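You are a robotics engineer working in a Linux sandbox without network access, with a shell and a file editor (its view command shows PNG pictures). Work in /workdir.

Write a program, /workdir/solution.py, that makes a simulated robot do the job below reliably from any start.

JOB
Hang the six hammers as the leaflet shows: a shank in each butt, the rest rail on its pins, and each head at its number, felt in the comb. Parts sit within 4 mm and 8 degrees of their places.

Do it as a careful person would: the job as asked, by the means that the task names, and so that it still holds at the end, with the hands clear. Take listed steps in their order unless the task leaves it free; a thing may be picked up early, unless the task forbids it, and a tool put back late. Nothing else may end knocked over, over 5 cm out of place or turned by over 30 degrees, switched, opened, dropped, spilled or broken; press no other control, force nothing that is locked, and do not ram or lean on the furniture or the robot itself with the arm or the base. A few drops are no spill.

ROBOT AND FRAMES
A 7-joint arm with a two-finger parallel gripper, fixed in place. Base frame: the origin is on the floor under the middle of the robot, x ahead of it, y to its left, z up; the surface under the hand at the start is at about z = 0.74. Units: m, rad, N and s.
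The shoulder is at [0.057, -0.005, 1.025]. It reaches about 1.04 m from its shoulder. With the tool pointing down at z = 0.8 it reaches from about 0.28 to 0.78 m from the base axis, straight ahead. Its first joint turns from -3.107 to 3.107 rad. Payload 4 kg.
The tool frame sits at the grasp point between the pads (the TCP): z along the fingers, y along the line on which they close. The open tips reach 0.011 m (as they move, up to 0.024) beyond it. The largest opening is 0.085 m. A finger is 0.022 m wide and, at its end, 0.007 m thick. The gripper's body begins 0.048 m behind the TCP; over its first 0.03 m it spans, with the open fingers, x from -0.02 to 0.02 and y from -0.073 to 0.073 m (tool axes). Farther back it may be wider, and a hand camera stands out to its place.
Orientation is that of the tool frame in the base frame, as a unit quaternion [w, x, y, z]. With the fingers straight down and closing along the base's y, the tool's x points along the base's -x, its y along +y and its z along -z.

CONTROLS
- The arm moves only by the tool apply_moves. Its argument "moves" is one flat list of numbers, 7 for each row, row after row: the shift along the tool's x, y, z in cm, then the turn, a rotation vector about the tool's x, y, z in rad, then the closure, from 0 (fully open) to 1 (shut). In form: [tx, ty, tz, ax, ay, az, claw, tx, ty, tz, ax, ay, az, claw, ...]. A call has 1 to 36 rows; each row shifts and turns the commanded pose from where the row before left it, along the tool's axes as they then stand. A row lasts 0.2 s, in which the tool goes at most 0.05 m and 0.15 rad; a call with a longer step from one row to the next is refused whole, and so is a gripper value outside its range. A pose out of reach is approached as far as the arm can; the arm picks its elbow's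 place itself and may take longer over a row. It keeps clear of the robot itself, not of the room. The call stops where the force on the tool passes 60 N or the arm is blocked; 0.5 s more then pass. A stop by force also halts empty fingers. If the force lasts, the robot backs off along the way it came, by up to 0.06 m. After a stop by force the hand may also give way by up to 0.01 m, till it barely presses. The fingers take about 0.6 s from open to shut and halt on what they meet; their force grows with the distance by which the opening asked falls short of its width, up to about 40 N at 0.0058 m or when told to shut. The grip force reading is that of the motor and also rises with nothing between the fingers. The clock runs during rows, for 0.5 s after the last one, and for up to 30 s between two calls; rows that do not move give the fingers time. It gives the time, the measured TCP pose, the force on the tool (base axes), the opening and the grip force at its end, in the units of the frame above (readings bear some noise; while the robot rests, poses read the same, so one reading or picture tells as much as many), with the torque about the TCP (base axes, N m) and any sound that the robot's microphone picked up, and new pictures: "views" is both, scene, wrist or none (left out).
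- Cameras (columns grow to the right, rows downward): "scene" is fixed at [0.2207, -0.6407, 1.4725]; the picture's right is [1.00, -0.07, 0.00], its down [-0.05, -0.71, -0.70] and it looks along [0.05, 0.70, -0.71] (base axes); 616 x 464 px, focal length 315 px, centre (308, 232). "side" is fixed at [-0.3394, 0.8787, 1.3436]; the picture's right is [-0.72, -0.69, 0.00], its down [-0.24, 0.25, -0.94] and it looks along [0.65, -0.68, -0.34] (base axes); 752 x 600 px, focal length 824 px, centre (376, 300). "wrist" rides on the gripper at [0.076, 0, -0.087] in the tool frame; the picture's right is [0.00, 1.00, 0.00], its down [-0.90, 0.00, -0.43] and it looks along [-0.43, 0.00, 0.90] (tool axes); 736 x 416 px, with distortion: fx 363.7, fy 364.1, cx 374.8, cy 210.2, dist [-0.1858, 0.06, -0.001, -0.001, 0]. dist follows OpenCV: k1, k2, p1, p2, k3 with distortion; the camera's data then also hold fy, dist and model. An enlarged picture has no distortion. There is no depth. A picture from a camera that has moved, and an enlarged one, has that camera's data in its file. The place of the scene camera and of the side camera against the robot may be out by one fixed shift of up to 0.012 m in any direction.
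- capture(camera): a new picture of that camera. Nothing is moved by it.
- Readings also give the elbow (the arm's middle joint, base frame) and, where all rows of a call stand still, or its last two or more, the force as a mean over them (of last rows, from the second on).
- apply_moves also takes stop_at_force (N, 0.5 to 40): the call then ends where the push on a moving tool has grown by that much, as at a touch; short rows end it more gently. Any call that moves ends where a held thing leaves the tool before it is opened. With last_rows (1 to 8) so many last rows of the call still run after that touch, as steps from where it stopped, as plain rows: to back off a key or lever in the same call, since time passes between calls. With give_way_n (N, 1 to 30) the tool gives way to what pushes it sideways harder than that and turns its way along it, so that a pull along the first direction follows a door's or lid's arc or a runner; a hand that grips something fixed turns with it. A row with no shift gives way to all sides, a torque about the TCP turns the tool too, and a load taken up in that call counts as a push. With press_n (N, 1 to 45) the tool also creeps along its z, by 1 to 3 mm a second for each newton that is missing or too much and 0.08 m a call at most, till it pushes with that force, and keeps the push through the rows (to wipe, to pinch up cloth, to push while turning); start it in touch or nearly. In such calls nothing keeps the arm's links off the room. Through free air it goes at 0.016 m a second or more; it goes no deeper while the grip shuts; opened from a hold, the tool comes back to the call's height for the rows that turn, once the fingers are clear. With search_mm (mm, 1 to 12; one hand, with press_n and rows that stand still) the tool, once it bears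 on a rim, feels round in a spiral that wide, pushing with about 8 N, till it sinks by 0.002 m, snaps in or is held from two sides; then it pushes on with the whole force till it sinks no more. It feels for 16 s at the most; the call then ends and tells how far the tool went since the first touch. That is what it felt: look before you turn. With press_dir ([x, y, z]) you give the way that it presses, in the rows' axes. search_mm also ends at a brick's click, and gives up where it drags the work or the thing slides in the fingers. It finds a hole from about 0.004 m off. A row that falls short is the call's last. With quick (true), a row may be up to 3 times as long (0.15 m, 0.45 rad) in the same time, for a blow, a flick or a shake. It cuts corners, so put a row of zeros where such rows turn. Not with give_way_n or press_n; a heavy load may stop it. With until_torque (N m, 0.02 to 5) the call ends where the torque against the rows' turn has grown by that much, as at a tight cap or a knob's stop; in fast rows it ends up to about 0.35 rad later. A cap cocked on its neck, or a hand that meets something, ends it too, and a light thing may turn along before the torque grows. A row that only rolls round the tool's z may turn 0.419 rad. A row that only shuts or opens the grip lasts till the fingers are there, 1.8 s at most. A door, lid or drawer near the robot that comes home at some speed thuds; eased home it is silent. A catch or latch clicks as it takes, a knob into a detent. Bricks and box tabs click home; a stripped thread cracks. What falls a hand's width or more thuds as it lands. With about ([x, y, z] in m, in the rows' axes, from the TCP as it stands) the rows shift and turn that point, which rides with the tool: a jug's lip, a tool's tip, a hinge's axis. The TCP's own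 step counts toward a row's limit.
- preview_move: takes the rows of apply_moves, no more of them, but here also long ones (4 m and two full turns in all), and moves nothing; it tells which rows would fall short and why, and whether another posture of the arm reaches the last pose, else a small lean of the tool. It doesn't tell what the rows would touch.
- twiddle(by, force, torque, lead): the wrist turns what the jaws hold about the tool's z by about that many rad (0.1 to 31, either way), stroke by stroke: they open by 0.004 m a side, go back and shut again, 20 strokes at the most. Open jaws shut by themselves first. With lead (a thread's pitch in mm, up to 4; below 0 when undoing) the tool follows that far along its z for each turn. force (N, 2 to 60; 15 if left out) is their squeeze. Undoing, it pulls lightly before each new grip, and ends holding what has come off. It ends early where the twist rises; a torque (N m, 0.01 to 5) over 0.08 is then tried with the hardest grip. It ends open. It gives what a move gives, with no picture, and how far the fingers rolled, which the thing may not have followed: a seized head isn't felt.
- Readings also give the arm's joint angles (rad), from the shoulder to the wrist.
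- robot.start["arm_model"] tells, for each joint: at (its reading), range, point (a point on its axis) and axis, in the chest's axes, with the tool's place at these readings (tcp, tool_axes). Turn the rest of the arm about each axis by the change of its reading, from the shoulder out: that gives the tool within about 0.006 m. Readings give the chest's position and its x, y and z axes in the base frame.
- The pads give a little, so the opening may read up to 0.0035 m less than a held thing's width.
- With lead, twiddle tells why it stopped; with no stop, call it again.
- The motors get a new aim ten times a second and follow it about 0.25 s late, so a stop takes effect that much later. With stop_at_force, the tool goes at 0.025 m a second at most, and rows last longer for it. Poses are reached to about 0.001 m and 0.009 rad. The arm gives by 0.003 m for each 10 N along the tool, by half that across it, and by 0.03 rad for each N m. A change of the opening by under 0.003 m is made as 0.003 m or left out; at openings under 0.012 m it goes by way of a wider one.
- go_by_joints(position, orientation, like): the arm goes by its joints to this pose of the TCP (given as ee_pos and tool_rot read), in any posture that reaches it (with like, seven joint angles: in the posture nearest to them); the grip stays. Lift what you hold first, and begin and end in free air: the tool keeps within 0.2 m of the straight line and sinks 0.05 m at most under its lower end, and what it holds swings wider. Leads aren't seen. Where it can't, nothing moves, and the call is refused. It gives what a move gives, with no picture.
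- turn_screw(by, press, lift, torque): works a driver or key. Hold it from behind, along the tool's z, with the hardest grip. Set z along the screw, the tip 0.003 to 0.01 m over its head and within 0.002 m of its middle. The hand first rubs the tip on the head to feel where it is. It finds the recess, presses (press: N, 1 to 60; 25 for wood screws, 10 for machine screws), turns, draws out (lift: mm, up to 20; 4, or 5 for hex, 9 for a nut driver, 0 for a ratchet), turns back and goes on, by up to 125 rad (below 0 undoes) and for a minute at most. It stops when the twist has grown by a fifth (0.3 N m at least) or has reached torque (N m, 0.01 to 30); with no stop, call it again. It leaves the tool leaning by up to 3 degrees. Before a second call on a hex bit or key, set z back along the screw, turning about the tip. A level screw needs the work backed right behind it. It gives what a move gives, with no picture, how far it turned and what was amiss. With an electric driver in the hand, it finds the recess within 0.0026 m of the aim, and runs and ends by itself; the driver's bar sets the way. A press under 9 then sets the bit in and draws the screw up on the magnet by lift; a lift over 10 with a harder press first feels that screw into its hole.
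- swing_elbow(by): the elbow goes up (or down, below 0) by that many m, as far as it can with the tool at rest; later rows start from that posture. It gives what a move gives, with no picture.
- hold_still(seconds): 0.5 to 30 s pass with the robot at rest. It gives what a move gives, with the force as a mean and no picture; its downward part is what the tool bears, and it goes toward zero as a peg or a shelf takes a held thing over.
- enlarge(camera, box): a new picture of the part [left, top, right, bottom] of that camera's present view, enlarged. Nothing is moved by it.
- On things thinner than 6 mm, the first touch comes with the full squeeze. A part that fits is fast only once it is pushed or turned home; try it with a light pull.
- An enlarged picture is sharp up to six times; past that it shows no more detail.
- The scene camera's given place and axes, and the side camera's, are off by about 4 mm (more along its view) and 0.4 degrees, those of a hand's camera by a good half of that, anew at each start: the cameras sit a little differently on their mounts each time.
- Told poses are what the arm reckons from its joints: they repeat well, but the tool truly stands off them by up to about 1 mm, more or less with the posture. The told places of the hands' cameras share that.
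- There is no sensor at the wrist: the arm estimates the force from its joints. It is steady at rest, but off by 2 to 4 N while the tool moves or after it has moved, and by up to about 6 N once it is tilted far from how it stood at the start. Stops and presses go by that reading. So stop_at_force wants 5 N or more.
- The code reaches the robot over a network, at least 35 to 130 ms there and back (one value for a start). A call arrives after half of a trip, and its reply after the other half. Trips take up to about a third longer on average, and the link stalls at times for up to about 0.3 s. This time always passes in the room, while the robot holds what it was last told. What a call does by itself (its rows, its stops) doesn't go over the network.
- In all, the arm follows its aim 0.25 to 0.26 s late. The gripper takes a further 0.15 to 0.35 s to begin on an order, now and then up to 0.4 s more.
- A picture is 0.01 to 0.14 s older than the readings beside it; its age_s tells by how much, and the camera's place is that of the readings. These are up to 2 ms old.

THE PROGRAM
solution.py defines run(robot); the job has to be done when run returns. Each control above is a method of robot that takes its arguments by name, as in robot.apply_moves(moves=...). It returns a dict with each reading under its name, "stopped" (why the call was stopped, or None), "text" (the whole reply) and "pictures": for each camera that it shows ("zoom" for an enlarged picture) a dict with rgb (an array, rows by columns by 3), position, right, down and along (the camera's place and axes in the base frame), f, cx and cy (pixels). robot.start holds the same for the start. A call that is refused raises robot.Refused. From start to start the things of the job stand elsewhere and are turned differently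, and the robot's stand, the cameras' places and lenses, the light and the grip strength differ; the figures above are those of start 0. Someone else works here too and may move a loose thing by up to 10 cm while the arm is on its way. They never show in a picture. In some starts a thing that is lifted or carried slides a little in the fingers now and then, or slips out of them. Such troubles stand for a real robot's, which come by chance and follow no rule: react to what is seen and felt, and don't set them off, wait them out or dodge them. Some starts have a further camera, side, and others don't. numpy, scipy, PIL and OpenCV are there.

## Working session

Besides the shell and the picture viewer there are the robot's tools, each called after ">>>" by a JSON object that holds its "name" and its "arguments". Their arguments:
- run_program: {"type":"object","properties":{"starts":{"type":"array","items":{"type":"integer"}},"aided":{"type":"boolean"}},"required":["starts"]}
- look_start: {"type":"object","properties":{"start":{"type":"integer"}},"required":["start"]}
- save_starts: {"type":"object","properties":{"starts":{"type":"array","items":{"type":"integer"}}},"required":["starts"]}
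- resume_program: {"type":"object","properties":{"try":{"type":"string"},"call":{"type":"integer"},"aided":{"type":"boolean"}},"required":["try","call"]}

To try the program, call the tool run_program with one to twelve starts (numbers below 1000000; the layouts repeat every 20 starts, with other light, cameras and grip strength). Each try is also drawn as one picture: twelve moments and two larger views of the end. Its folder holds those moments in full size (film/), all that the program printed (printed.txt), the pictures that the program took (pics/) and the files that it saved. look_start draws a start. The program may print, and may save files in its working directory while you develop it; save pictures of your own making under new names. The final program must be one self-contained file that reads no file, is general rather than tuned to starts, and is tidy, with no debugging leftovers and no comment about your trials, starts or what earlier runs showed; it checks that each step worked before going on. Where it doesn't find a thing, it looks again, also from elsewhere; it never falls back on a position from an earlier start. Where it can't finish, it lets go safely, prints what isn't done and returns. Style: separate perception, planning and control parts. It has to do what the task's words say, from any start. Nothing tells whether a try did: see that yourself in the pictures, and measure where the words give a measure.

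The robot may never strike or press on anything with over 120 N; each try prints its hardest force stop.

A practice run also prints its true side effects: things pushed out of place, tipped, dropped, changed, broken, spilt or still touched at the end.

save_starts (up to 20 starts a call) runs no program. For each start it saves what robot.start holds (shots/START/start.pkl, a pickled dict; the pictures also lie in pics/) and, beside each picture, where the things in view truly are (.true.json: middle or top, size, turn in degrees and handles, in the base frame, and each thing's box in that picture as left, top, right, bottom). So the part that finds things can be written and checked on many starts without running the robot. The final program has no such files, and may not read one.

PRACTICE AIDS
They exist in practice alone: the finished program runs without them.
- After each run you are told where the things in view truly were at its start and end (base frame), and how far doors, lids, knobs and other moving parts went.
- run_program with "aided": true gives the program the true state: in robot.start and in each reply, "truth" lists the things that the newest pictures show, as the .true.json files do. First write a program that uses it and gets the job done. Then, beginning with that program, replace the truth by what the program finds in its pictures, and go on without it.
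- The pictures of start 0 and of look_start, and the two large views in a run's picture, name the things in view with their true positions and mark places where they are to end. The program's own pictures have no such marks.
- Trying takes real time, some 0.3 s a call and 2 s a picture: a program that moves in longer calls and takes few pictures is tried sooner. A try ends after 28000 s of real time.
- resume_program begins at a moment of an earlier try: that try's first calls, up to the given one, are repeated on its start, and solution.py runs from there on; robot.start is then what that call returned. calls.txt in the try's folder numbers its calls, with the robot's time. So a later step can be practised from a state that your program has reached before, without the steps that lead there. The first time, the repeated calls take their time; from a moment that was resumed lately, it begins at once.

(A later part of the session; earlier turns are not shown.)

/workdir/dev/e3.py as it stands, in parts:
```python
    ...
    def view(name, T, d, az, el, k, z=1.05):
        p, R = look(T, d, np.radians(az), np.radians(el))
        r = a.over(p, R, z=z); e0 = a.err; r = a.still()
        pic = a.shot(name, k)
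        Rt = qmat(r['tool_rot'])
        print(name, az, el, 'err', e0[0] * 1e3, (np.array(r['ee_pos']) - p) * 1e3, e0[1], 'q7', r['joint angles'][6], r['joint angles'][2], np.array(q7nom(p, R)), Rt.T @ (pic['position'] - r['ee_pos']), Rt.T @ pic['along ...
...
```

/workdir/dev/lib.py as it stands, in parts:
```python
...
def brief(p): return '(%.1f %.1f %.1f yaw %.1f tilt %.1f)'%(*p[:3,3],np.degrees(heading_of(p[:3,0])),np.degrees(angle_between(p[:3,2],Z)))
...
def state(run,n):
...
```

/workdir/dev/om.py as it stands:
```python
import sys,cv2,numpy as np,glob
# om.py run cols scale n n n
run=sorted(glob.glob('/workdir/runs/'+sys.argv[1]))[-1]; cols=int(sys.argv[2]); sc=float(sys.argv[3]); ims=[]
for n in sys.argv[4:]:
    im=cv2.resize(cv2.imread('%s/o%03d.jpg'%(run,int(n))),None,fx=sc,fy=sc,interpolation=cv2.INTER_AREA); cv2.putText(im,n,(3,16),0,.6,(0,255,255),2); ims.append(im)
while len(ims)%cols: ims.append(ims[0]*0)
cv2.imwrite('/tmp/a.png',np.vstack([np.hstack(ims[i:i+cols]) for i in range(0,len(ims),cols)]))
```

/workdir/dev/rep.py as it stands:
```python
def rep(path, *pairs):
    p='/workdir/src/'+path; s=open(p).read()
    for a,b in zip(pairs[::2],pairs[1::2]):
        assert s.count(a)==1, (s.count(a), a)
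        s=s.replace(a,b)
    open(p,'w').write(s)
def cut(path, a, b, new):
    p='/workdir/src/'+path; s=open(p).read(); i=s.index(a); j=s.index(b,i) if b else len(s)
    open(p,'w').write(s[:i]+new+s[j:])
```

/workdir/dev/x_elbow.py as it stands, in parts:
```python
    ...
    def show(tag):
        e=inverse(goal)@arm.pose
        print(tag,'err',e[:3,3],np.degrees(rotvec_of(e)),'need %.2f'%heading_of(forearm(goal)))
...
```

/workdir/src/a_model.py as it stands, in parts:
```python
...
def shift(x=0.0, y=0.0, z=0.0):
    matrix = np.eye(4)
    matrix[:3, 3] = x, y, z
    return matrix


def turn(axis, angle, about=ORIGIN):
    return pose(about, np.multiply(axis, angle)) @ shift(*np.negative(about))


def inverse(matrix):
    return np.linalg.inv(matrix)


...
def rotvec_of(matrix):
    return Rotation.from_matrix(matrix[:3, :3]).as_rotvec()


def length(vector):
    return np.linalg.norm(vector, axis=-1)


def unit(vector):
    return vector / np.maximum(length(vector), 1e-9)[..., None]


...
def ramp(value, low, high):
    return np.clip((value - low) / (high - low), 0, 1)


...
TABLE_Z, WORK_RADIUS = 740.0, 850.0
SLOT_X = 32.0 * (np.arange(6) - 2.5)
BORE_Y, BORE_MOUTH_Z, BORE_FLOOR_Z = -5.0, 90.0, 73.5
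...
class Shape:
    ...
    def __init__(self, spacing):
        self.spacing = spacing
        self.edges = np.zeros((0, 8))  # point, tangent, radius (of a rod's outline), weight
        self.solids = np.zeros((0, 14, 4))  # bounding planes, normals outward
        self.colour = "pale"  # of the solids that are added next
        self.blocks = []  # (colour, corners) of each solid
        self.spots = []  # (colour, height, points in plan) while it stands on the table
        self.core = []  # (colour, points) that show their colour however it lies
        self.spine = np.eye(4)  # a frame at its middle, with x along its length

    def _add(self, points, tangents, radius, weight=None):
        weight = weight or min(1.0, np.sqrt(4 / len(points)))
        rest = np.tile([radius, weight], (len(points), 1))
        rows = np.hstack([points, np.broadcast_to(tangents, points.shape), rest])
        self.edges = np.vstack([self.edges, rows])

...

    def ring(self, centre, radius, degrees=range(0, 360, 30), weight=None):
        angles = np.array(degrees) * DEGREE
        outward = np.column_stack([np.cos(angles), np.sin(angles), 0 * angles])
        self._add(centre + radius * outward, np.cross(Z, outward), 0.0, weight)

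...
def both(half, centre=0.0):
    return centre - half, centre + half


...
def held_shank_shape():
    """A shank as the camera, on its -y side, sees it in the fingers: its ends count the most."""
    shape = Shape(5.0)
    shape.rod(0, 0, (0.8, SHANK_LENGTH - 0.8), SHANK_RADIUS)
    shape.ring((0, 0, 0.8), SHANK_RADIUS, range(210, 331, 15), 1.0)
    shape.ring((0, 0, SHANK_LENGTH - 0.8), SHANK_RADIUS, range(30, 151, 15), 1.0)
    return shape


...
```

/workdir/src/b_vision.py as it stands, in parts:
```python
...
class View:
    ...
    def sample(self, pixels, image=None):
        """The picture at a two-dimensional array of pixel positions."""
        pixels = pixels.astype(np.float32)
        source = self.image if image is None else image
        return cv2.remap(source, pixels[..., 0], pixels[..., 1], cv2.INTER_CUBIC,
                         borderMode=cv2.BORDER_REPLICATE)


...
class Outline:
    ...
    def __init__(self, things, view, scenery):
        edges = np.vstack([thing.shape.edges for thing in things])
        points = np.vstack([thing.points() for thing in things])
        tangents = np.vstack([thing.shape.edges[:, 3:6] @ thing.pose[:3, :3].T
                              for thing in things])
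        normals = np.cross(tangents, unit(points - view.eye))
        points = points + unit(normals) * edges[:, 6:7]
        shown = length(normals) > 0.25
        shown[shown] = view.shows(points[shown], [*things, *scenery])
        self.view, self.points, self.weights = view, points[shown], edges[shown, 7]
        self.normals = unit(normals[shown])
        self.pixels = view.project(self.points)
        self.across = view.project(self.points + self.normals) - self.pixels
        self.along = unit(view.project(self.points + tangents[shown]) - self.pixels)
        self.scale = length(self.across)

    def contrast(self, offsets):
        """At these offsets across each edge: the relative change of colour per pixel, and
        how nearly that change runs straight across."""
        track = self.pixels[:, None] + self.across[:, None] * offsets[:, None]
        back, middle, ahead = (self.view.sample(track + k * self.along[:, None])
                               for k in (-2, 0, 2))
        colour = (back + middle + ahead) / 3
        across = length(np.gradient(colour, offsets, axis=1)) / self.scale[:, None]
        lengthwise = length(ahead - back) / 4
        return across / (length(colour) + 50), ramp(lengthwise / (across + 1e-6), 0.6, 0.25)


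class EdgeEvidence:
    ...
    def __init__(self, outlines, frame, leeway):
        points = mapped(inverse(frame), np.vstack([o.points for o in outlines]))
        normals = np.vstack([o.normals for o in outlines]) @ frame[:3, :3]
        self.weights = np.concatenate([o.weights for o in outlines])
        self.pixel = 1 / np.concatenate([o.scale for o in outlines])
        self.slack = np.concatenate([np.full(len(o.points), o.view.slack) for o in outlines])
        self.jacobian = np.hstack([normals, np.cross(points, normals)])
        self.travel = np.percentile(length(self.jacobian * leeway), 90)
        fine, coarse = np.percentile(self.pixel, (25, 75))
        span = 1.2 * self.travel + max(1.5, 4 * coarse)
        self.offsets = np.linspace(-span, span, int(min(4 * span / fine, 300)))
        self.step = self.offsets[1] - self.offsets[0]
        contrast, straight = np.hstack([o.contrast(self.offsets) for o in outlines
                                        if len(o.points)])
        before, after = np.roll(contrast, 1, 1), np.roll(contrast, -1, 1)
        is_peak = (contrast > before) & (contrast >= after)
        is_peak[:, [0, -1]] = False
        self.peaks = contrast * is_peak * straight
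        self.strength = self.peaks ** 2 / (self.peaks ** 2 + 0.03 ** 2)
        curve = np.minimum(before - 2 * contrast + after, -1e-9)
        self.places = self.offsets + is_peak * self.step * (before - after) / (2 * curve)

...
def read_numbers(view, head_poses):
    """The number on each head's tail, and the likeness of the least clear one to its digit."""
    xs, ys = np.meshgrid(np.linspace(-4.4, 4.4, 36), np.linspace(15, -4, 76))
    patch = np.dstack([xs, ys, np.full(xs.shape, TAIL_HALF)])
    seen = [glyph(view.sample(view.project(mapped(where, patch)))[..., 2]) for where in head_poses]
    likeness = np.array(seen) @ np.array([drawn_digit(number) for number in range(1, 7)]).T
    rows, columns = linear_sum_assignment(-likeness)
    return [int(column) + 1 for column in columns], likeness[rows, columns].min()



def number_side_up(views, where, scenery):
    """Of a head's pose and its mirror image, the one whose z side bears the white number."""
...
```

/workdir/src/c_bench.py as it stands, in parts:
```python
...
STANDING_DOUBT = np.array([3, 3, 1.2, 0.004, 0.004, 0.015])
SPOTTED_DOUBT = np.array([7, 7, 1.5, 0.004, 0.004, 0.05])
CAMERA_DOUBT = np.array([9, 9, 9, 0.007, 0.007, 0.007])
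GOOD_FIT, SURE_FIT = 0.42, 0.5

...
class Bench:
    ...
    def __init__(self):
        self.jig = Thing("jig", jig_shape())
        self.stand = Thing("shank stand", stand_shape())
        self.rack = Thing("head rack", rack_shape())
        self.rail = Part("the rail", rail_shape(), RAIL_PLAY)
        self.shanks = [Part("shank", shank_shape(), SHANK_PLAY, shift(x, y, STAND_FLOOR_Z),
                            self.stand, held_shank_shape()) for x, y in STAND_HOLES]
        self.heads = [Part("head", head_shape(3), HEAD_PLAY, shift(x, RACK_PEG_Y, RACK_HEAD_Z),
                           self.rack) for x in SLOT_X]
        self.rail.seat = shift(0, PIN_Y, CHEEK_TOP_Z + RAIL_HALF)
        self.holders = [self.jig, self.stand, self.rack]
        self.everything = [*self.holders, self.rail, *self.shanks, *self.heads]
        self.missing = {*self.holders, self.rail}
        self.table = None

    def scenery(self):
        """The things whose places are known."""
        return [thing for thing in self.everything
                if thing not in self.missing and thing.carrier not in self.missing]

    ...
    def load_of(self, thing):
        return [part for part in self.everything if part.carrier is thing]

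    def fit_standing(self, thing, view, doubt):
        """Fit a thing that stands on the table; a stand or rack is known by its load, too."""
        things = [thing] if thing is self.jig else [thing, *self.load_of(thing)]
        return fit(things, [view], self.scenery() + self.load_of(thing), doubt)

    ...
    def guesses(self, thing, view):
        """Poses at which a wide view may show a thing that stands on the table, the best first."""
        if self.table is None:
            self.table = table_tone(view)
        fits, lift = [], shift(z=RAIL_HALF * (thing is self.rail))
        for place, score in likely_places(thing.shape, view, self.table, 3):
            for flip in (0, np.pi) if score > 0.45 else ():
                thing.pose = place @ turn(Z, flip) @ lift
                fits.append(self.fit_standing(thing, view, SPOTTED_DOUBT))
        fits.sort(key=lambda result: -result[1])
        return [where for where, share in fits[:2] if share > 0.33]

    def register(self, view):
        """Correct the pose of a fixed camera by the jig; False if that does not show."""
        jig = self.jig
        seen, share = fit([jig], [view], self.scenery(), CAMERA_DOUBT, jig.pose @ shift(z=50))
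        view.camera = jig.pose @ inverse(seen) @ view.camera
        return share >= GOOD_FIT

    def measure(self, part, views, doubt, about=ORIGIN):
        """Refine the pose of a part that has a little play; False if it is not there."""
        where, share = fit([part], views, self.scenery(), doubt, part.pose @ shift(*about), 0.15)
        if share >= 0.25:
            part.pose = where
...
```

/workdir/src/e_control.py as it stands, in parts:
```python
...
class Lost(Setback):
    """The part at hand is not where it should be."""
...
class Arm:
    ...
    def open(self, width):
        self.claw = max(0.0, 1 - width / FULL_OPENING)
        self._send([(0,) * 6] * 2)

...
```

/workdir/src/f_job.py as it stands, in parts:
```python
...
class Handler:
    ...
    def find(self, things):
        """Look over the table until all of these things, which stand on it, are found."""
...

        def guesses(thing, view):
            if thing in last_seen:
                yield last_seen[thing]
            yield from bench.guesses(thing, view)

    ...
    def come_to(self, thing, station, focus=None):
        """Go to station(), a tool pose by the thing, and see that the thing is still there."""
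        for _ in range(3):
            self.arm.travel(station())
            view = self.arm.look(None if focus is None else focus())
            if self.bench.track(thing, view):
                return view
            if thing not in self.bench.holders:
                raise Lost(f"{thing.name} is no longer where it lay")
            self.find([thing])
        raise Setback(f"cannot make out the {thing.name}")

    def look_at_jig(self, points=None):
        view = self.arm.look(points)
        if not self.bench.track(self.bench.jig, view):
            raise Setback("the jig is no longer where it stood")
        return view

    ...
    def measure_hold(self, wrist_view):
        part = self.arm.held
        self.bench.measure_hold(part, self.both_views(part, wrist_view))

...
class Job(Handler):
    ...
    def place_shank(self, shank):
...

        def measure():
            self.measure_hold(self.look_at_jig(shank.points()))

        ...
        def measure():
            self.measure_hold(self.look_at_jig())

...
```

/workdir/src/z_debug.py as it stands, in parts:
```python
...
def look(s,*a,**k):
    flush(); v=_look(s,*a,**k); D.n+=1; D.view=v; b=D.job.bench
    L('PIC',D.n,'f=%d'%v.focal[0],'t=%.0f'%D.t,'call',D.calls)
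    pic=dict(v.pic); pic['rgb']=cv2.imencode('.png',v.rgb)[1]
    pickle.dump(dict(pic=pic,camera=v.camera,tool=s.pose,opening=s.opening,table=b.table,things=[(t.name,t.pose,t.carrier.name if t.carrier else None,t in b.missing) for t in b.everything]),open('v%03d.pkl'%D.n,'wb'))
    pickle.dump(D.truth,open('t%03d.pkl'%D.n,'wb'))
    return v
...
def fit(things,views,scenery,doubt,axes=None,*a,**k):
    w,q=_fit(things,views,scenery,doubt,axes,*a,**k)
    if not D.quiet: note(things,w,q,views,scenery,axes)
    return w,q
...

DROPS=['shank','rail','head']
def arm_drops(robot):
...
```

View /tmp/a.png

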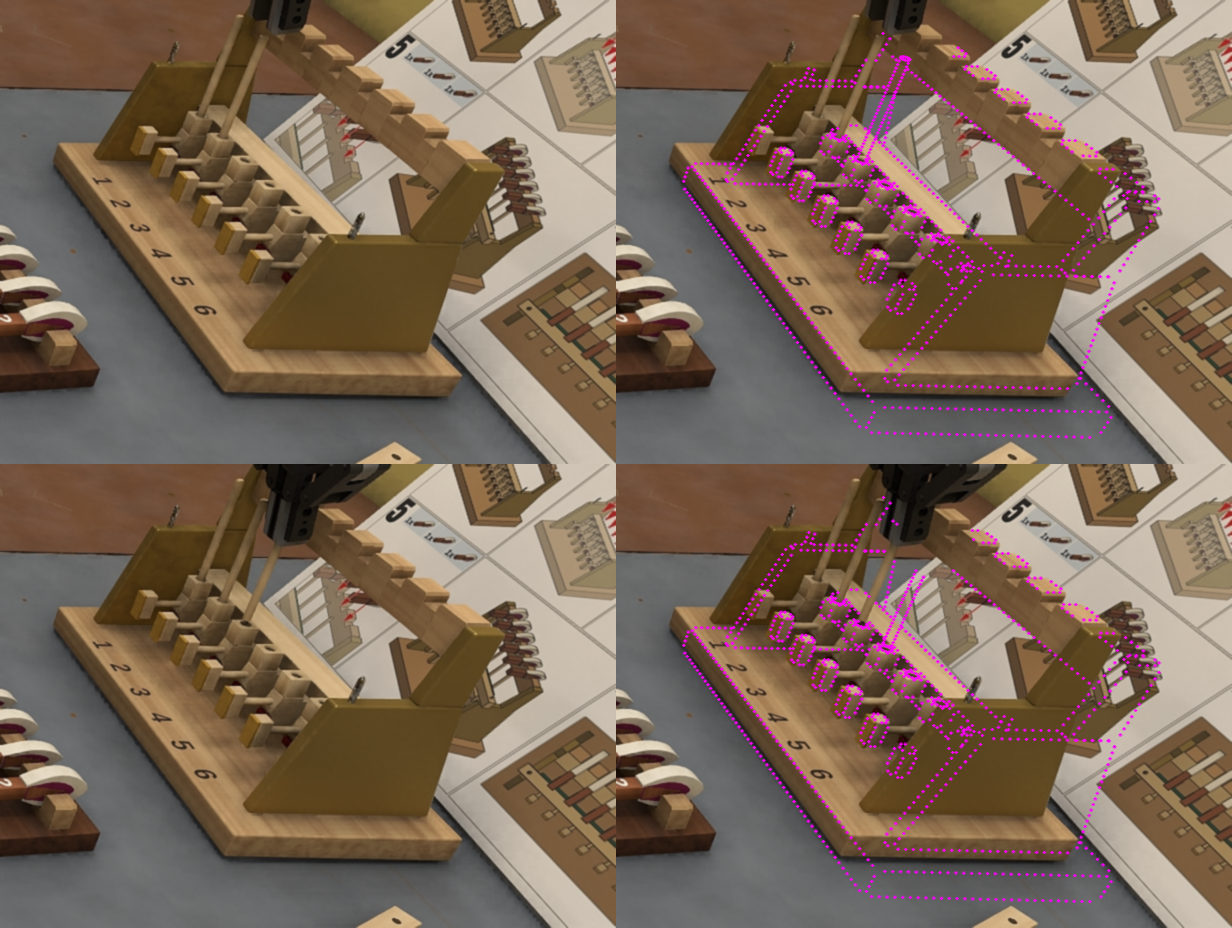

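```bash
cd /workdir; cat > /tmp/p.py <<'E'
exec(open('/workdir/dev/rep.py').read())
rep('a_model.py',
"SLOT_X = 32.0 * (np.arange(6) - 2.5)","SLOT_PITCH = 32.0\nSLOT_X = SLOT_PITCH * (np.arange(6) - 2.5)",
"""        self.edges = np.zeros((0, 8))  # point, tangent, radius (of a rod's outline), weight
""","""        # Each row: point, tangent, radius (of a rod's outline), weight, depth of plain colour.
        self.edges = np.zeros((0, 9))
""",
"""    def _add(self, points, tangents, radius, weight=None):
        weight = weight or min(1.0, np.sqrt(4 / len(points)))
        rest = np.tile([radius, weight], (len(points), 1))""",
"""    def _add(self, points, tangents, radius, weight=None, plain=0.0):
        weight = weight or min(1.0, np.sqrt(4 / len(points)))
        rest = np.tile([radius, weight, plain], (len(points), 1))""",
"""    def ring(self, centre, radius, degrees=range(0, 360, 30), weight=None):""",
"""    def ring(self, centre, radius, degrees=range(0, 360, 30), weight=None, plain=0.0):""",
"np.cross(Z, outward), 0.0, weight)","np.cross(Z, outward), 0.0, weight, plain)",
"range(210, 331, 15), 1.0)","range(210, 331, 15), 1.0, plain=4.0)")
rep('b_vision.py',
"""        self.normals = unit(normals[shown])
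""","""        self.normals, self.plain = unit(normals[shown]), edges[shown, 8:]
""",
"""        \"\"\"At these offsets across each edge: the relative change of colour per pixel, and
        how nearly that change runs straight across.\"\"\"""",
"""        \"\"\"At these offsets across each edge: the relative change of colour per pixel, and
        how like the edge it is. It has to run straight across, and away from any plain colour
        that the thing has behind the edge.\"\"\"""",
"""        return across / (length(colour) + 50), ramp(lengthwise / (across + 1e-6), 0.6, 0.25)
""","""        own = self.view.sample((self.pixels + self.across * self.plain)[:, None])
        away = self.plain * np.gradient(length(colour - own), axis=1) <= 0
        return across / (length(colour) + 50), away * ramp(lengthwise / (across + 1e-6), 0.6, 0.25)
""",
"contrast, straight = np.hstack","contrast, likeness = np.hstack",
"contrast * is_peak * straight","contrast * is_peak * likeness",
"likeness[rows, columns].min()\n\n\n\n","likeness[rows, columns].min()\n\n\n")
cut('c_bench.py',"    def fit_standing(","    def guesses(",'''    def fit_standing(self, thing, where, view, doubt):
        """Fit a thing near a pose on the table; a stand or rack is known by its load, too."""
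        things = [thing] if thing is self.jig else [thing, *self.load_of(thing)]
        kept, thing.pose = thing.pose, where
        result = fit(things, [view], self.scenery() + self.load_of(thing), doubt)
        thing.pose = kept
        return result

    def fit_in_row(self, thing, where, view, doubt):
        """The same, minding that jig and rack also fit fairly well when they are one slot off."""
        fits = [self.fit_standing(thing, where, view, doubt)]
        where, share = fits[0]
        if thing in (self.jig, self.rack) and 0.25 < share < CLEAR_FIT:
            fits += [self.fit_standing(thing, where @ shift(x), view, doubt / 2)
                     for x in both(SLOT_PITCH)]
        return max(fits, key=lambda result: result[1] + 0.06 * (result is fits[0]))

    def track(self, thing, view, least=GOOD_FIT, wary=True):
        """Refine the pose of a thing that stands on the table; False if it is not there."""
        fitter = self.fit_in_row if wary else self.fit_standing
        where, share = fitter(thing, thing.pose, view, STANDING_DOUBT)
        if share >= least:
            thing.pose = where
        return share >= least

''')
rep('c_bench.py',
"GOOD_FIT, SURE_FIT = 0.42, 0.5","GOOD_FIT, SURE_FIT, CLEAR_FIT = 0.42, 0.5, 0.68",
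"""                thing.pose = place @ turn(Z, flip) @ lift
                fits.append(self.fit_standing(thing, view, SPOTTED_DOUBT))
""","""                fits.append(self.fit_in_row(thing, place @ turn(Z, flip) @ lift, view, SPOTTED_DOUBT))
""")
cut('c_bench.py',"    def register(","    def measure(",'''    def register(self, view):
        """Correct the pose of the scene camera by the jig; False if that does not show."""
        jig, doubt = self.jig, CAMERA_DOUBT
        if self.scene_camera is not None:
            view.camera, doubt = self.scene_camera, doubt / 3
        seen, share = self.fit_in_row(jig, jig.pose, view, doubt)
        view.camera = jig.pose @ inverse(seen) @ view.camera
        self.scene_camera = view.camera if share >= SURE_FIT else None
        return share >= SURE_FIT

''')
rep('c_bench.py',"        self.table = None\n","        self.table = self.scene_camera = None\n")
rep('f_job.py',
"""            view = self.arm.look(None if focus is None else focus())
            if self.bench.track(thing, view):
                return view
            if thing not in self.bench.holders:
                raise Lost(f"{thing.name} is no longer where it lay")
            self.find([thing])
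""","""            view, before = self.arm.look(None if focus is None else focus()), thing.pose
            if self.bench.track(thing, view):
                if length((thing.pose - before)[:3, 3]) < SLOT_PITCH / 2:
                    return view
            elif thing in self.bench.holders:
                self.find([thing])
            else:
                raise Lost(f"{thing.name} is no longer where it lay")
""",
"if not self.bench.track(self.bench.jig, view):","if not self.bench.track(self.bench.jig, view, wary=False):")
rep('z_debug.py',"DROPS=['shank','rail','head']","DROPS=[]")
E
python /tmp/p.py; cat > dev/t16.py <<'E'
exec(open('/workdir/dev/lib.py').read())
for n in (49,50,51,52,53,54):
    b,hand,held,w,s,T=state('025_start107',n); b.missing=set(); held.shape=held.held_shape
    if n==49: H=held.local
    b.track(b.jig,w,wary=False); t=time.time(); r=b.register(s); t=time.time()-t
    out=[]
    for v in ([w],[w,s]):
        held.local=H; old=held.pose; q=b.measure_hold(held,v); d=inverse(old)@held.pose; out+=['%.2f'%q,d[:3,3],np.degrees(rotvec_of(d))]
    print(n,r,'%.1f'%t,*out)
b,hand,held,w,s,T=state('025_start107',3); print(brief(b.jig.pose)); print(b.track(b.jig,w),brief(b.jig.pose))
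b,hand,held,w,s,T=state('025_start107',2); print([brief(g) for g in b.guesses(b.jig,w)])
E
python dev/t16.py
```

```text
49 True 0.7 0.72 [-0.05  0.28 -0.01] [ 0.15  0.06 -0.  ] 0.73 [-0.06  0.26  0.07] [ 0.19  0.07 -0.  ]
50 True 0.7 0.67 [ 0.05 -0.27  0.09] [-0.16 -0.05  0.  ] 0.67 [ 0.06 -0.26  0.13] [-0.12 -0.06  0.  ]
51 True 0.7 0.61 [ 0.01 -0.11  0.06] [-0.07  0.   -0.  ] 0.62 [-0.   -0.15  0.14] [-0.05  0.01 -0.  ]
52 True 0.7 0.69 [-0.03 -0.38  0.07] [-0.21  0.03 -0.  ] 0.67 [-0.01 -0.22  0.05] [-0.14  0.01 -0.  ]
53 True 0.7 0.64 [ 0.02 -0.11  0.03] [-0.06 -0.01 -0.  ] 0.68 [-0.01 -0.14  0.07] [-0.05  0.01 -0.  ]
54 True 0.6 0.56 [ 0.02 -0.78  0.07] [-0.42  0.   -0.  ] 0.56 [ 0.02 -0.09  0.04] [-0.07  0.   -0.  ]
(788.7 40.9 741.7 yaw -88.6 tilt 0.3)
True (791.0 40.8 741.3 yaw -88.7 tilt 0.5)
['(788.7 40.9 741.7 yaw -88.6 tilt 0.3)']
```

```bash
cd /workdir; d=runs/025_start105; cat $d/printed.txt; awk '/^PIC 5[6-9] /{p=1} /^PIC 92 /{p=0} p' $d/log.txt | grep -v "^  mv" | cut -c1-110 | head -150
```

```text
drops {'shank 5': 0.24, 'the rail': 0.65, 'head 5': 0.24}
t=159 pic 34 call 129 setback: shank 5 slipped out of the fingers
t=295 pic 59 call 211 setback: the rail is no longer where it lay
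t=394 pic 72 call 252 setback: the rail slipped out of the fingers
t=607 pic 104 call 377 setback: head 2 does not sit at its place
t=786 pic 131 call 490 setback: head 5 slipped out of the fingers
end t=1030 pics 164 calls 613
PIC 56 f=792 t=264 call 199
   fit    jig q=0.68 [-0.3 -0.2  0.3] [-0.   0.   0.1] 1
   fit    jig q=0.68 [-11.3  -7.9  13.5] [-0.1  0.5  0.1] aside
   fit shank  q=0.74 [0.  0.  0.4] [-0.4  1.1 -0. ] 2
== fetch_rail the rail
PIC 57 f=363 t=277 call 204
   fit e rail q=0.57 [-1.2 -1.8  0. ] [-0.2 -0.  -0.5] 1
== shift_part the rail 
PIC 58 f=363 t=287 call 207
PIC 59 f=363 t=295 call 211
   fit e rail q=0.02 [-0.1  0.3 -0. ] [-0.  0.  0.] 1
!! SETBACK the rail is no longer where it lay
== search the rail
== find 
PIC 60 f=363 t=303 call 215
PIC 61 f=536 t=303 call 216
   fit    jig q=0.55 [-0.2 -0.6  0.2] [-0.  -0.2 -0.2] 1
PIC 62 f=1168 t=303 call 217
   fit  stand q=0.75 [0.6 0.  0.9] [-0.2  0.   0.2] 1
PIC 63 f=1073 t=303 call 218
   fit d rack q=0.79 [ 0.5 -0.6  0.1] [ 0.1 -0.1  0.2] 1
PIC 64 f=363 t=315 call 221
PIC 65 f=363 t=317 call 223
PIC 66 f=363 t=320 call 225
   loose e rail q=0.57 [-0.3  0.9 -3.2] [-63.7  -3.6  -2.4] 3
     colour 0.56 at [772.5 -98.7 750.4] tilt 76
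   loose e rail q=0.54 [-2.1 -1.7  0. ] [-94.   -1.1  -1.5] 3
     colour 0.40 at [789.6 -90.5 750.2] tilt 108
   loose e rail q=0.39 [ 2.3  0.5 -1.8] [ 3.3 -3.8  0.1] 3
     colour 0.65 at [ 750.  -113.7  753.8] tilt 10
   loose e rail q=0.46 [ 2.3 -1.8  2.6] [93.1 -1.8  3. ] 3
     colour 0.35 at [814.7 -73.6 750.1] tilt 71
   loose e rail q=0.39 [-1.2 -0.7 -4.2] [-92.7  -1.2  -2.2] 3
     colour 0.34 at [ 722.1 -133.6  756.3] tilt 109
   loose e rail q=0.39 [ 1.8 -4.7  1.5] [-103.1   -2.     2.1] 3
     colour 0.43 at [925.2 -35.2 817.5] tilt 136
PIC 67 f=646 t=335 call 227
PIC 68 f=632 t=346 call 230
PIC 69 f=558 t=348 call 232
   loose e rail q=0.68 [ 0.8  1.3 -2.4] [74.   0.4  0.3] 3
     colour 0.80 at [774.3 -99.8 748.6] tilt 2
   PINNED True
   TRUE-est [-0.9  0.8  0. ] tilt 0 est 0.0
== fetch_rail the rail
PIC 70 f=363 t=362 call 236
   fit e rail q=0.62 [-0.6  1.3  1.8] [-0.2 -0.1  0.1] 1
== shift_part the rail 
PIC 71 f=363 t=372 call 239
PIC 72 f=363 t=380 call 243
   fit e rail q=0.77 [-1.  -0.6  1.7] [-0. -0. -0.] 1
== lay_down  33.7
DROP the rail [ 733.4 -111.6  993.2]
!! SETBACK the rail slipped out of the fingers
== search the rail
== find 
PIC 73 f=363 t=402 call 256
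PIC 74 f=534 t=402 call 257
   fit    jig q=0.56 [0.5 1.  0.3] [ 0.1 -0.1 -0.1] 1
PIC 75 f=1171 t=402 call 258
   fit  stand q=0.76 [-0.6  0.9  0.3] [-0.   0.  -0.1] 1
PIC 76 f=1074 t=402 call 259
   fit d rack q=0.78 [-0.   0.7  0.3] [ 0.1 -0.1 -0.1] 1
PIC 77 f=363 t=414 call 262
PIC 78 f=363 t=416 call 264
PIC 79 f=363 t=427 call 267
   loose e rail q=0.60 [-3.2 -0.3  2.1] [85.1  0.8 -0.9] 3
     colour 0.49 at [ 753.7 -144.   746.5] tilt 93
   loose e rail q=0.49 [ 1.1 -0.1 -2.6] [-84.4  -0.4  -0.7] 3
     colour 0.43 at [ 728.9 -158.1  746.2] tilt 87
   loose e rail q=0.50 [-3.4 -0.3  3.9] [84.5 -0.6  0.3] 3
     colour 0.43 at [ 772.9 -133.   746.3] tilt 93
   loose e rail q=0.60 [-0.2 -6.4 -1.8] [-77.5  -1.9  -0.5] 3
     colour 0.49 at [ 753.9 -143.8  746.7] tilt 93
   loose e rail q=0.45 [-1.6  1.5  0.2] [65.2  1.4 -0.8] 3
     colour 0.41 at [ 794.8 -123.   749.1] tilt 115
   loose e rail q=0.44 [-3.9 -0.4  4. ] [86.4  0.3  0.1] 3
     colour 0.38 at [ 703.4 -172.5  746.3] tilt 93
PIC 80 f=413 t=453 call 270
PIC 81 f=419 t=455 call 272
PIC 82 f=379 t=457 call 274
   loose e rail q=0.61 [-0.5 -1.4  0.7] [-87.6  -0.2  -0. ] 3
     colour 0.72 at [ 753.1 -143.3  748.1] tilt 179
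   PINNED True
   TRUE-est [0.6 0.8 0. ] tilt 180 est 0.0
== fetch_rail the rail
PIC 83 f=363 t=470 call 278
   fit e rail q=0.57 [ 0.5 -0.1  2. ] [ 0.   0.  -0.3] 1
PIC 84 f=363 t=482 call 283
   fit e rail q=0.77 [1.3 0.3 0.5] [-0.   0.1  0.1] 1
== place_rail the rail
PIC 85 f=363 t=497 call 292
   fit    jig q=0.63 [ 0.2 -0.5 -1. ] [-0.2  0.2  0.1] 1
   fit    jig q=0.65 [-10.5  -8.4  14.8] [0.1 0.4 0.2] aside
   hold e rail q=0.64 [-0.1 -0.4 -0.8] [ 0.  -0.2  0.4] 2
   TRUE-est [-0.6 -0.8 -1.3] tilt 180 est 0.5
== check_hold  27
PIC 86 f=363 t=500 call 295
   fit    jig q=0.63 [-0.5 -0.3  0.9] [-0.1  0.2  0.1] 1
   fit    jig q=0.68 [-11.9  -7.5  12.7] [0.1 0.3 0.1] aside
   hold e rail q=0.68 [ 0.  -0.3  0.7] [-0.   0.3  0.2] 2
   TRUE-est [-1.  -0.4 -2.3] tilt 180 est 0.5
PIC 87 f=363 t=504 call 298
   fit    jig q=0.64 [-0.1 -0.   0. ] [0.  0.1 0. ] 1
   fit    jig q=0.68 [-11.7  -7.5  12.8] [0.1 0.3 0.1] aside
   hold e rail q=0.67 [-0.1 -0.   0.1] [-0.1  0.1 -0. ] 2
   TRUE-est [-1.  -0.1 -2.2] tilt 180 est 0.1
PIC 88 f=363 t=507 call 301
   fit    jig q=0.62 [-0.   0.   0.1] [ 0.   0.  -0.1] 1
   fit    jig q=0.66 [-11.5  -7.6  12.8] [-0.   0.2  0.2] aside
   hold e rail q=0.68 [-0.2 -0.1 -0.1] [-0.1  0.   0. ] 2
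   TRUE-est [-0.3  0.3 -2.8] tilt 180 est 0.6
PIC 89 f=363 t=510 call 305
   fit    jig q=0.62 [ 0.2  0.5 -0.2] [ 0.1 -0.1 -0. ] 1
   fit    jig q=0.68 [-11.5  -8.   13.1] [-0.   0.2  0.2] aside
   hold e rail q=0.68 [-0.1 -0.  -0.1] [-0.  0.  0.] 2
   TRUE-est [-0.3  0.1 -1.8] tilt 180 est 0.5
PIC 90 f=363 t=513 call 308
   fit    jig q=0.61 [-0.3 -0.3  0.1] [-0.1  0.1  0. ] 1
   fit    jig q=0.67 [-11.8  -7.7  12.7] [0.  0.2 0.2] aside
   hold e rail q=0.67 [-0.1 -0.1 -0.1] [-0.   0.   0.1] 2
   TRUE-est [-0.2  0.2 -2.8] tilt 180 est 0.6
PIC 91 f=363 t=516 call 312
   fit    jig q=0.61 [0.2 0.1 0. ] [-0.  -0.  -0.1] 1
   fit    jig q=0.68 [-11.6  -7.9  12.8] [0.  0.2 0.3] aside
   hold e rail q=0.68 [-0.1  0.  -0. ] [-0.  0.  0.] 2
   TRUE-est [-0.6  0.2 -1.9] tilt 180 est 0.4
```

```bash
cd /workdir; python dev/om.py 025_start105 2 1 59 69 72 84 82 164; awk '/^PIC 9[89] /{p=1} /^PIC 105 /{p=0} p' runs/025_start105/log.txt | sed -e 's/ q [-0-9. ]*held/ held/' | cut -c1-170
```

```text
PIC 98 f=414 t=565 call 344
   fit    jig q=0.71 [-0. -0.  0.] [ 0. -0.  0.] 1
   fit    jig q=0.65 [-11.6  -8.1  14.2] [-0.2  0.5  0.2] aside
   fit head 1 q=0.67 [-0.7  1.2 -0.4] [ 0.   0.  -0.1] 2
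== fetch_head head 2
  mv 2   [809.6 177.4 960.1] F [-0.7  1.9 -0.1] op 17.7 S709 e0.3 q 0.27 1.04 -0.30 0.53 0.58 1.31 2.25   
  mv 11   [507.4 -45.6 966.4] F [0.4 1.2 1.3] op 17.7 S435 e0.2 q -0.61 0.30 -0.63 1.89 0.29 0.74 2.89   
  mv 5   [507.  -45.4 826.8] F [0.2 1.5 1.1] op 17.7 S375 e0.2 q -0.36 0.53 -0.34 2.10 0.61 0.30 2.57   
PIC 99 f=514 t=571 call 349
   fit d rack q=0.74 [-0.9 -0.4  0.1] [-0.   0.1  0. ] 1
   fit head 2 q=0.71 [ 0.  -0.2  0.1] [0.4 0.  0.1] 1
  mv 2   [508.2 -44.4 827.6] F [0.4 0.9 0.5] op 17.7 S376 e0.2 q -0.36 0.53 -0.35 2.09 0.61 0.30 2.58   
  mv 2   [506.7 -44.9 827.3] F [ 0.4  1.4 -1. ] op 17.7 S375 e0.2 q -0.36 0.53 -0.35 2.10 0.61 0.30 2.58   
  mv 9 g [507.  -45.2 789.5] F [-0.8  0.8  0.5] op 17.7 S365 e0.1 q -0.25 0.60 -0.19 2.13 0.69 0.16 2.49   
  mv 2 g [507.  -45.3 789.7] F [-0.9  0.9  0.5] op 17.7 S366 e0.1 q -0.25 0.60 -0.19 2.13 0.69 0.16 2.49   
  mv 2   [506.8 -44.4 789.9] F [-0.9  0.8  1.2] op 10.4 S365 e0.1 q -0.24 0.60 -0.19 2.13 0.69 0.15 2.49   
  mv 6 g [506.8 -44.7 811.3] F [-0.7  1.  -0.1] op 10.4 S370 e0.2 held@jig [ 245.1 -191.7   62.2] [ 0.3  0.2 18.8]  
== place_head head 2
  mv 14   [ 791.7  147.8 1014.9] F [-0.3  1.  -1.1] op 10.4 S713 e0.4 held@jig [-47.   -8.4 264.8] [3.4 2.4 0.2]  
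PIC 100 f=363 t=584 call 357
   fit    jig q=0.62 [-0.2 -0.1 -0.4] [-0.1  0.1 -0. ] 1
   fit    jig q=0.63 [-11.   -8.1  14.8] [0.  0.5 0.2] aside
   hold head 2 q=0.44 [-0.5  1.  -2.4] [-51.8  -0.   -0.2] 2
   TRUE-est [0.8 4.  1.7] tilt 62 est 48.2
== check_hold  18
  mv 8   [787.2 150.2 956.2] F [-1.4  4.1  0.5] op 10.4 S538 e0.6 held@jig [-47.5  -5.2 209.6] [-0.3 -0.3 -0. ]  
PIC 101 f=327 t=588 call 360
   fit    jig q=0.62 [-1.3  1.4 -1.1] [-0.2 -0.1 -0.3] 1
   fit    jig q=0.64 [-9.9 -9.7 15.8] [0.1 0.5 0.4] aside
   fit shank  q=0.50 [ 0.1 -0.   0. ] [0.2 1.1 0. ] 2
   hold head 2 q=0.40 [-0.2 -0.6  0.1] [-1.1  0.  -0.1] 2
   TRUE-est [0.  5.2 2.2] tilt 14 est 1.2
  mv 5 g [790.3 149.2 937.5] F [-2.1  3.8  0.1] op 10.4 S537 e0.6 held@jig [-46.5  -4.8 192.3] [0.1 0.4 0.1]  
  mv 3 g [789.5 150.  931. ] F [-1.7  4.4  0.1] op 10.4 S538 e0.6 held@jig [-46.8  -5.9 185.8] [ 0.  -0.1 -0. ]  
  mv 2 g [789.8 149.9 930.9] F [-1.6  4.8  0. ] op 10.4 S538 e0.6 held@jig [-46.9  -5.6 185.7] [ 0.  -0.1 -0. ]  
  mv 2 g [789.7 149.6 931.3] F [-0.7  5.7 -0.8] op 10.4 S538 e0.6 held@jig [-46.5  -5.6 186.1] [-0.2 -0.2  0.1]  
  mv 2 g [789.7 149.6 931.4] F [-0.6  5.7 -0.8] op 10.4 S537 e0.6 held@jig [-46.6  -5.6 186.2] [-0.1 -0.1  0.2]  
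  mv 2 g [789.9 149.7 931.4] F [-0.6  5.7 -0.5] op 10.4 S537 e0.6 held@jig [-46.7  -5.4 186.2] [-0.1 -0.1  0.2]  
PIC 102 f=1264 t=596 call 368
   fit    jig q=0.64 [-10.1  -9.6  15.6] [0.1 0.5 0.5] aside
   hold head 2 q=0.56 [ 0.2 -0.4 -0.1] [ 0.5 -0.  -0. ] 2
   TRUE-est [0.5 5.1 2. ] tilt 13 est 0.4
  mv 2 g [790.2 149.5 931.7] F [-1.1  6.3  0.2] op 10.4 S537 e0.6 held@jig [-46.5  -5.5 186.4] [0.4 0.1 0.1]  
PIC 103 f=1256 t=599 call 371
   fit    jig q=0.65 [-10.1  -9.7  15.6] [0.1 0.5 0.5] aside
   hold head 2 q=0.55 [-0.  -0.2 -0. ] [-0.   0.1 -0.1] 2
   TRUE-est [0.4 5.  1.7] tilt 13 est 0.4
  mv 12 g [791.2 148.9 920.8] F [-1.1  4.2  0.3] op 10.4 S537 e0.7 held@jig [-46.3  -4.5 175.7] [ 1.4  0.3 -0.3] stopped in row 12: the force on the tool 
== let_go jig 18 36
  mv 2   [791.3 148.7 919.5] F [-0.6  2.8 -0.2] op 17.7 S537 e0.7 q 0.97 1.09 0.82 1.54 1.46 0.36 0.62   
  mv 9 g [792.1 148.5 955.6] F [-0.9  3.5 -1.3] op 17.7 S539 e0.6 q 0.95 1.00 0.79 1.53 1.41 0.39 0.76   
PIC 104 f=447 t=607 call 376
   fit    jig q=0.65 [ 0.3 -0.2  0.1] [ 0.1 -0.   0.2] 1
   fit    jig q=0.65 [-10.2  -9.5  15.8] [0.  0.6 0.3] aside
   fit head 2 q=0.45 [-0.1  3.2 -1.6] [ 2.7 -0.7  2.3] 2
!! SETBACK head 2 does not sit at its place
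== search head 2
  mv 4   [ 791.9  148.9 1006.3] F [-1.1  4.  -0.4] op 17.7 S545 e0.5 q 0.92 0.89 0.72 1.51 1.32 0.45 0.96   
  mv 2   [ 791.9  148.9 1006.1] F [-1.   4.  -0.5] op 85.1 S545 e0.5 q 0.92 0.89 0.72 1.51 1.32 0.45 0.96   
== find 
  mv 11   [ 639.9   81.  1168.3] F [0.8 0.7 0.2] op 85.1 S704 e0.6 q -0.05 0.68 -0.65 0.57 0.45 1.82 2.97   
```

View /tmp/a.png

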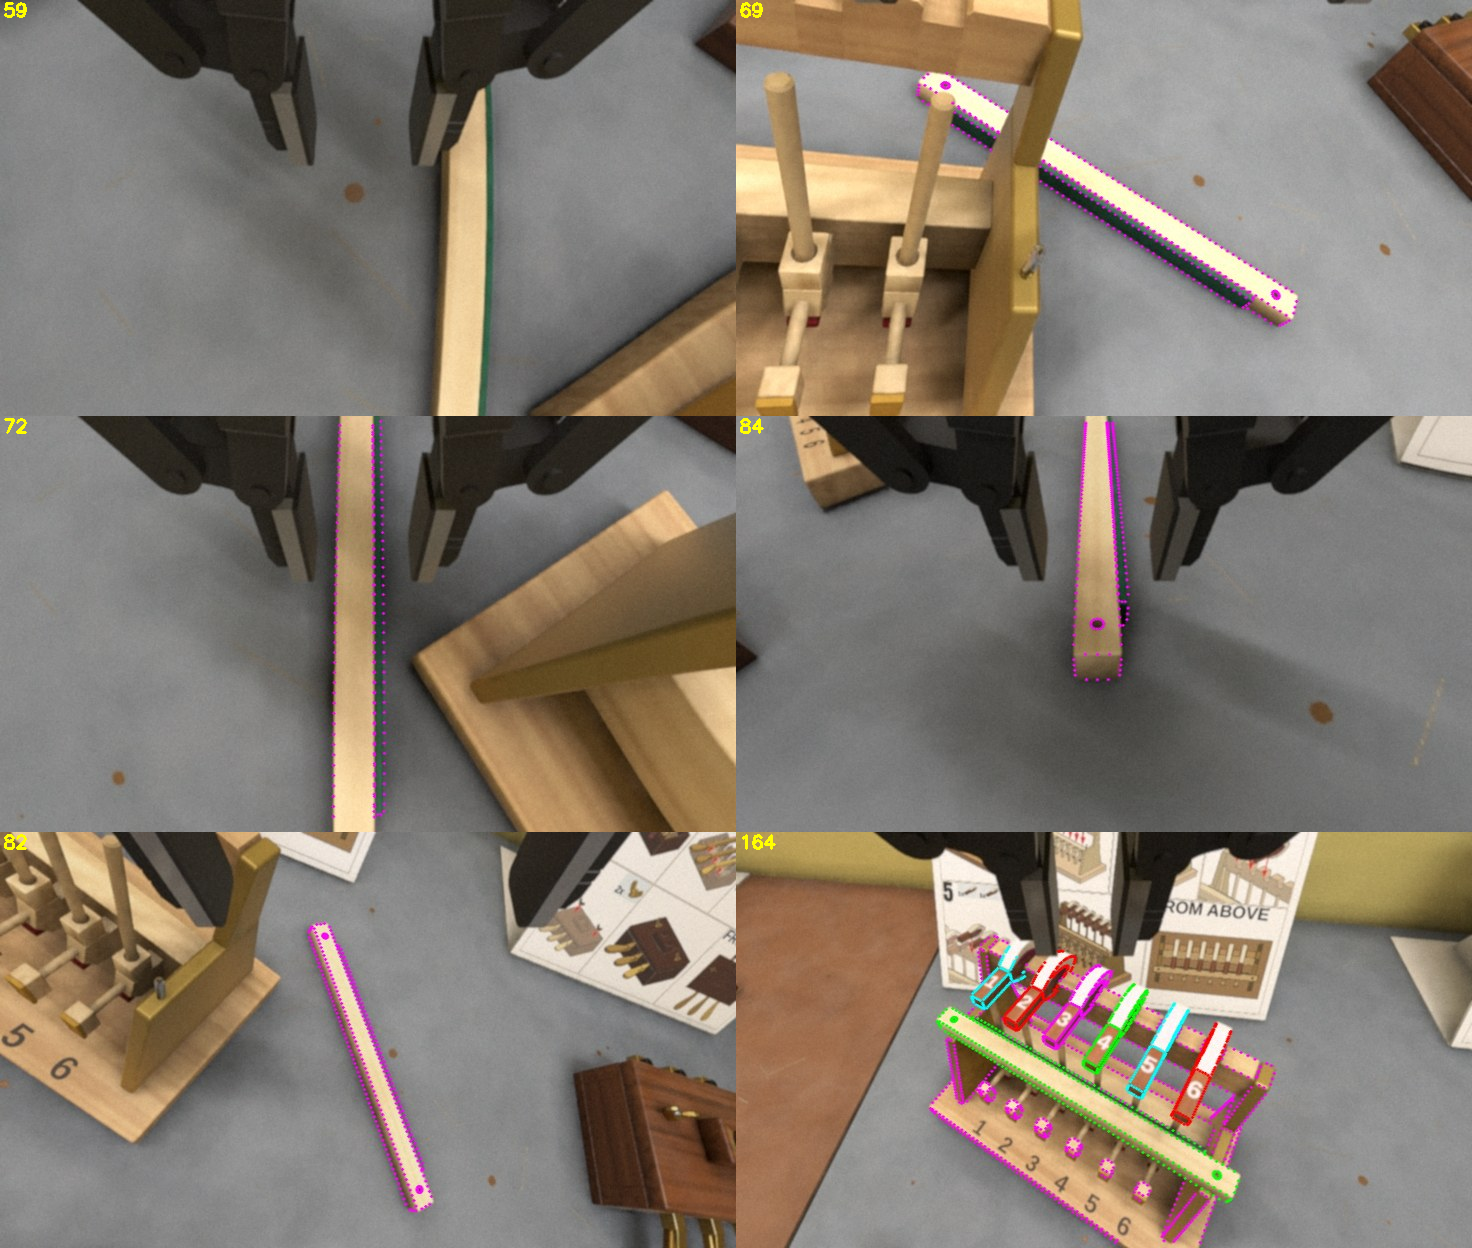

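```bash
cd /workdir; python dev/om.py 025_start105 2 1 100 101 102 104; awk '/^PIC 104 /{p=1} /^PIC 122 /{p=0} p' runs/025_start105/log.txt | grep -v "^  mv" | cut -c1-170 | tail -42
```

```text
PIC 112 f=1143 t=657 call 395
PIC 113 f=1128 t=658 call 397
PIC 114 f=1166 t=660 call 399
   loose head 2 q=0.69 [-0.4 -0.2  0.6] [ 0.1 -3.6 -0.5] 3
     colour 0.64 at [829.3 133.  920. ] tilt 171
   PINNED True
   TRUE-est [ 1.1  0.3 -1. ] tilt 10 est 9.0
== fetch_head head 2
PIC 115 f=547 t=673 call 403
   fit head 2 q=0.67 [ 0.9 -0.5  0.7] [ 0.1 -0.   0.4] 1
   fit head 2 q=0.62 [0. 0. 0.] [ 0.3 -0.1 -0. ] 1
== place_head head 2
PIC 116 f=363 t=682 call 410
   fit    jig q=0.58 [ 0.5  0.5 -1.4] [0.2 0.  0.1] 1
   fit    jig q=0.62 [-11.7  -8.4  15. ] [-0.2  0.6  0.2] aside
   hold head 2 q=0.73 [-0.   0.8 -0. ] [-0.9 -0.   0. ] 2
   TRUE-est [-0.5 -0.2 -0.9] tilt 1 est 1.0
== check_hold  18
PIC 117 f=324 t=685 call 413
   fit    jig q=0.61 [-0.1 -0.7  0.5] [-0.1 -0.  -0.1] 1
   fit    jig q=0.65 [-11.4  -7.8  14.6] [-0.1  0.6  0.3] aside
   fit shank  q=0.56 [-0.  -0.   0.1] [-0.1 -0.2  0. ] 2
   hold head 2 q=0.72 [ 0.  -0.5  0.1] [-0.4  0.1 -0. ] 2
   TRUE-est [-0.4 -0.  -1.1] tilt 0 est 0.4
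PIC 118 f=928 t=689 call 417
   fit    jig q=0.63 [-11.5  -7.8  14.5] [-0.2  0.6  0.3] aside
   hold head 2 q=0.79 [-0.1  0.4 -0. ] [ 0.6 -0.  -0.1] 2
   TRUE-est [ 0.5  0.4 -1.2] tilt 1 est 0.7
PIC 119 f=923 t=692 call 420
   fit    jig q=0.63 [-11.6  -7.8  14.3] [-0.2  0.5  0.3] aside
   hold head 2 q=0.78 [-0.   0.  -0.1] [ 0.3 -0.  -0.1] 2
   TRUE-est [ 0.3  0.1 -1.5] tilt 1 est 1.1
== let_go jig 18 36
PIC 120 f=404 t=700 call 425
   fit    jig q=0.64 [-0.3  0.5  0.1] [0.1 0.  0.1] 1
   fit    jig q=0.63 [-11.3  -8.1  14.4] [-0.2  0.6  0.2] aside
   fit head 2 q=0.69 [-0.1 -0.6 -0.2] [-0.1  1.1  0. ] 2
== fetch_head head 3
PIC 121 f=512 t=706 call 430
   fit d rack q=0.75 [ 0.1 -1.5  0. ] [-0.1  0.1 -0.1] 1
   fit head 3 q=0.75 [-0.2  0.1  0.4] [1.7 1.7 0.5] 1
== place_head head 3
```

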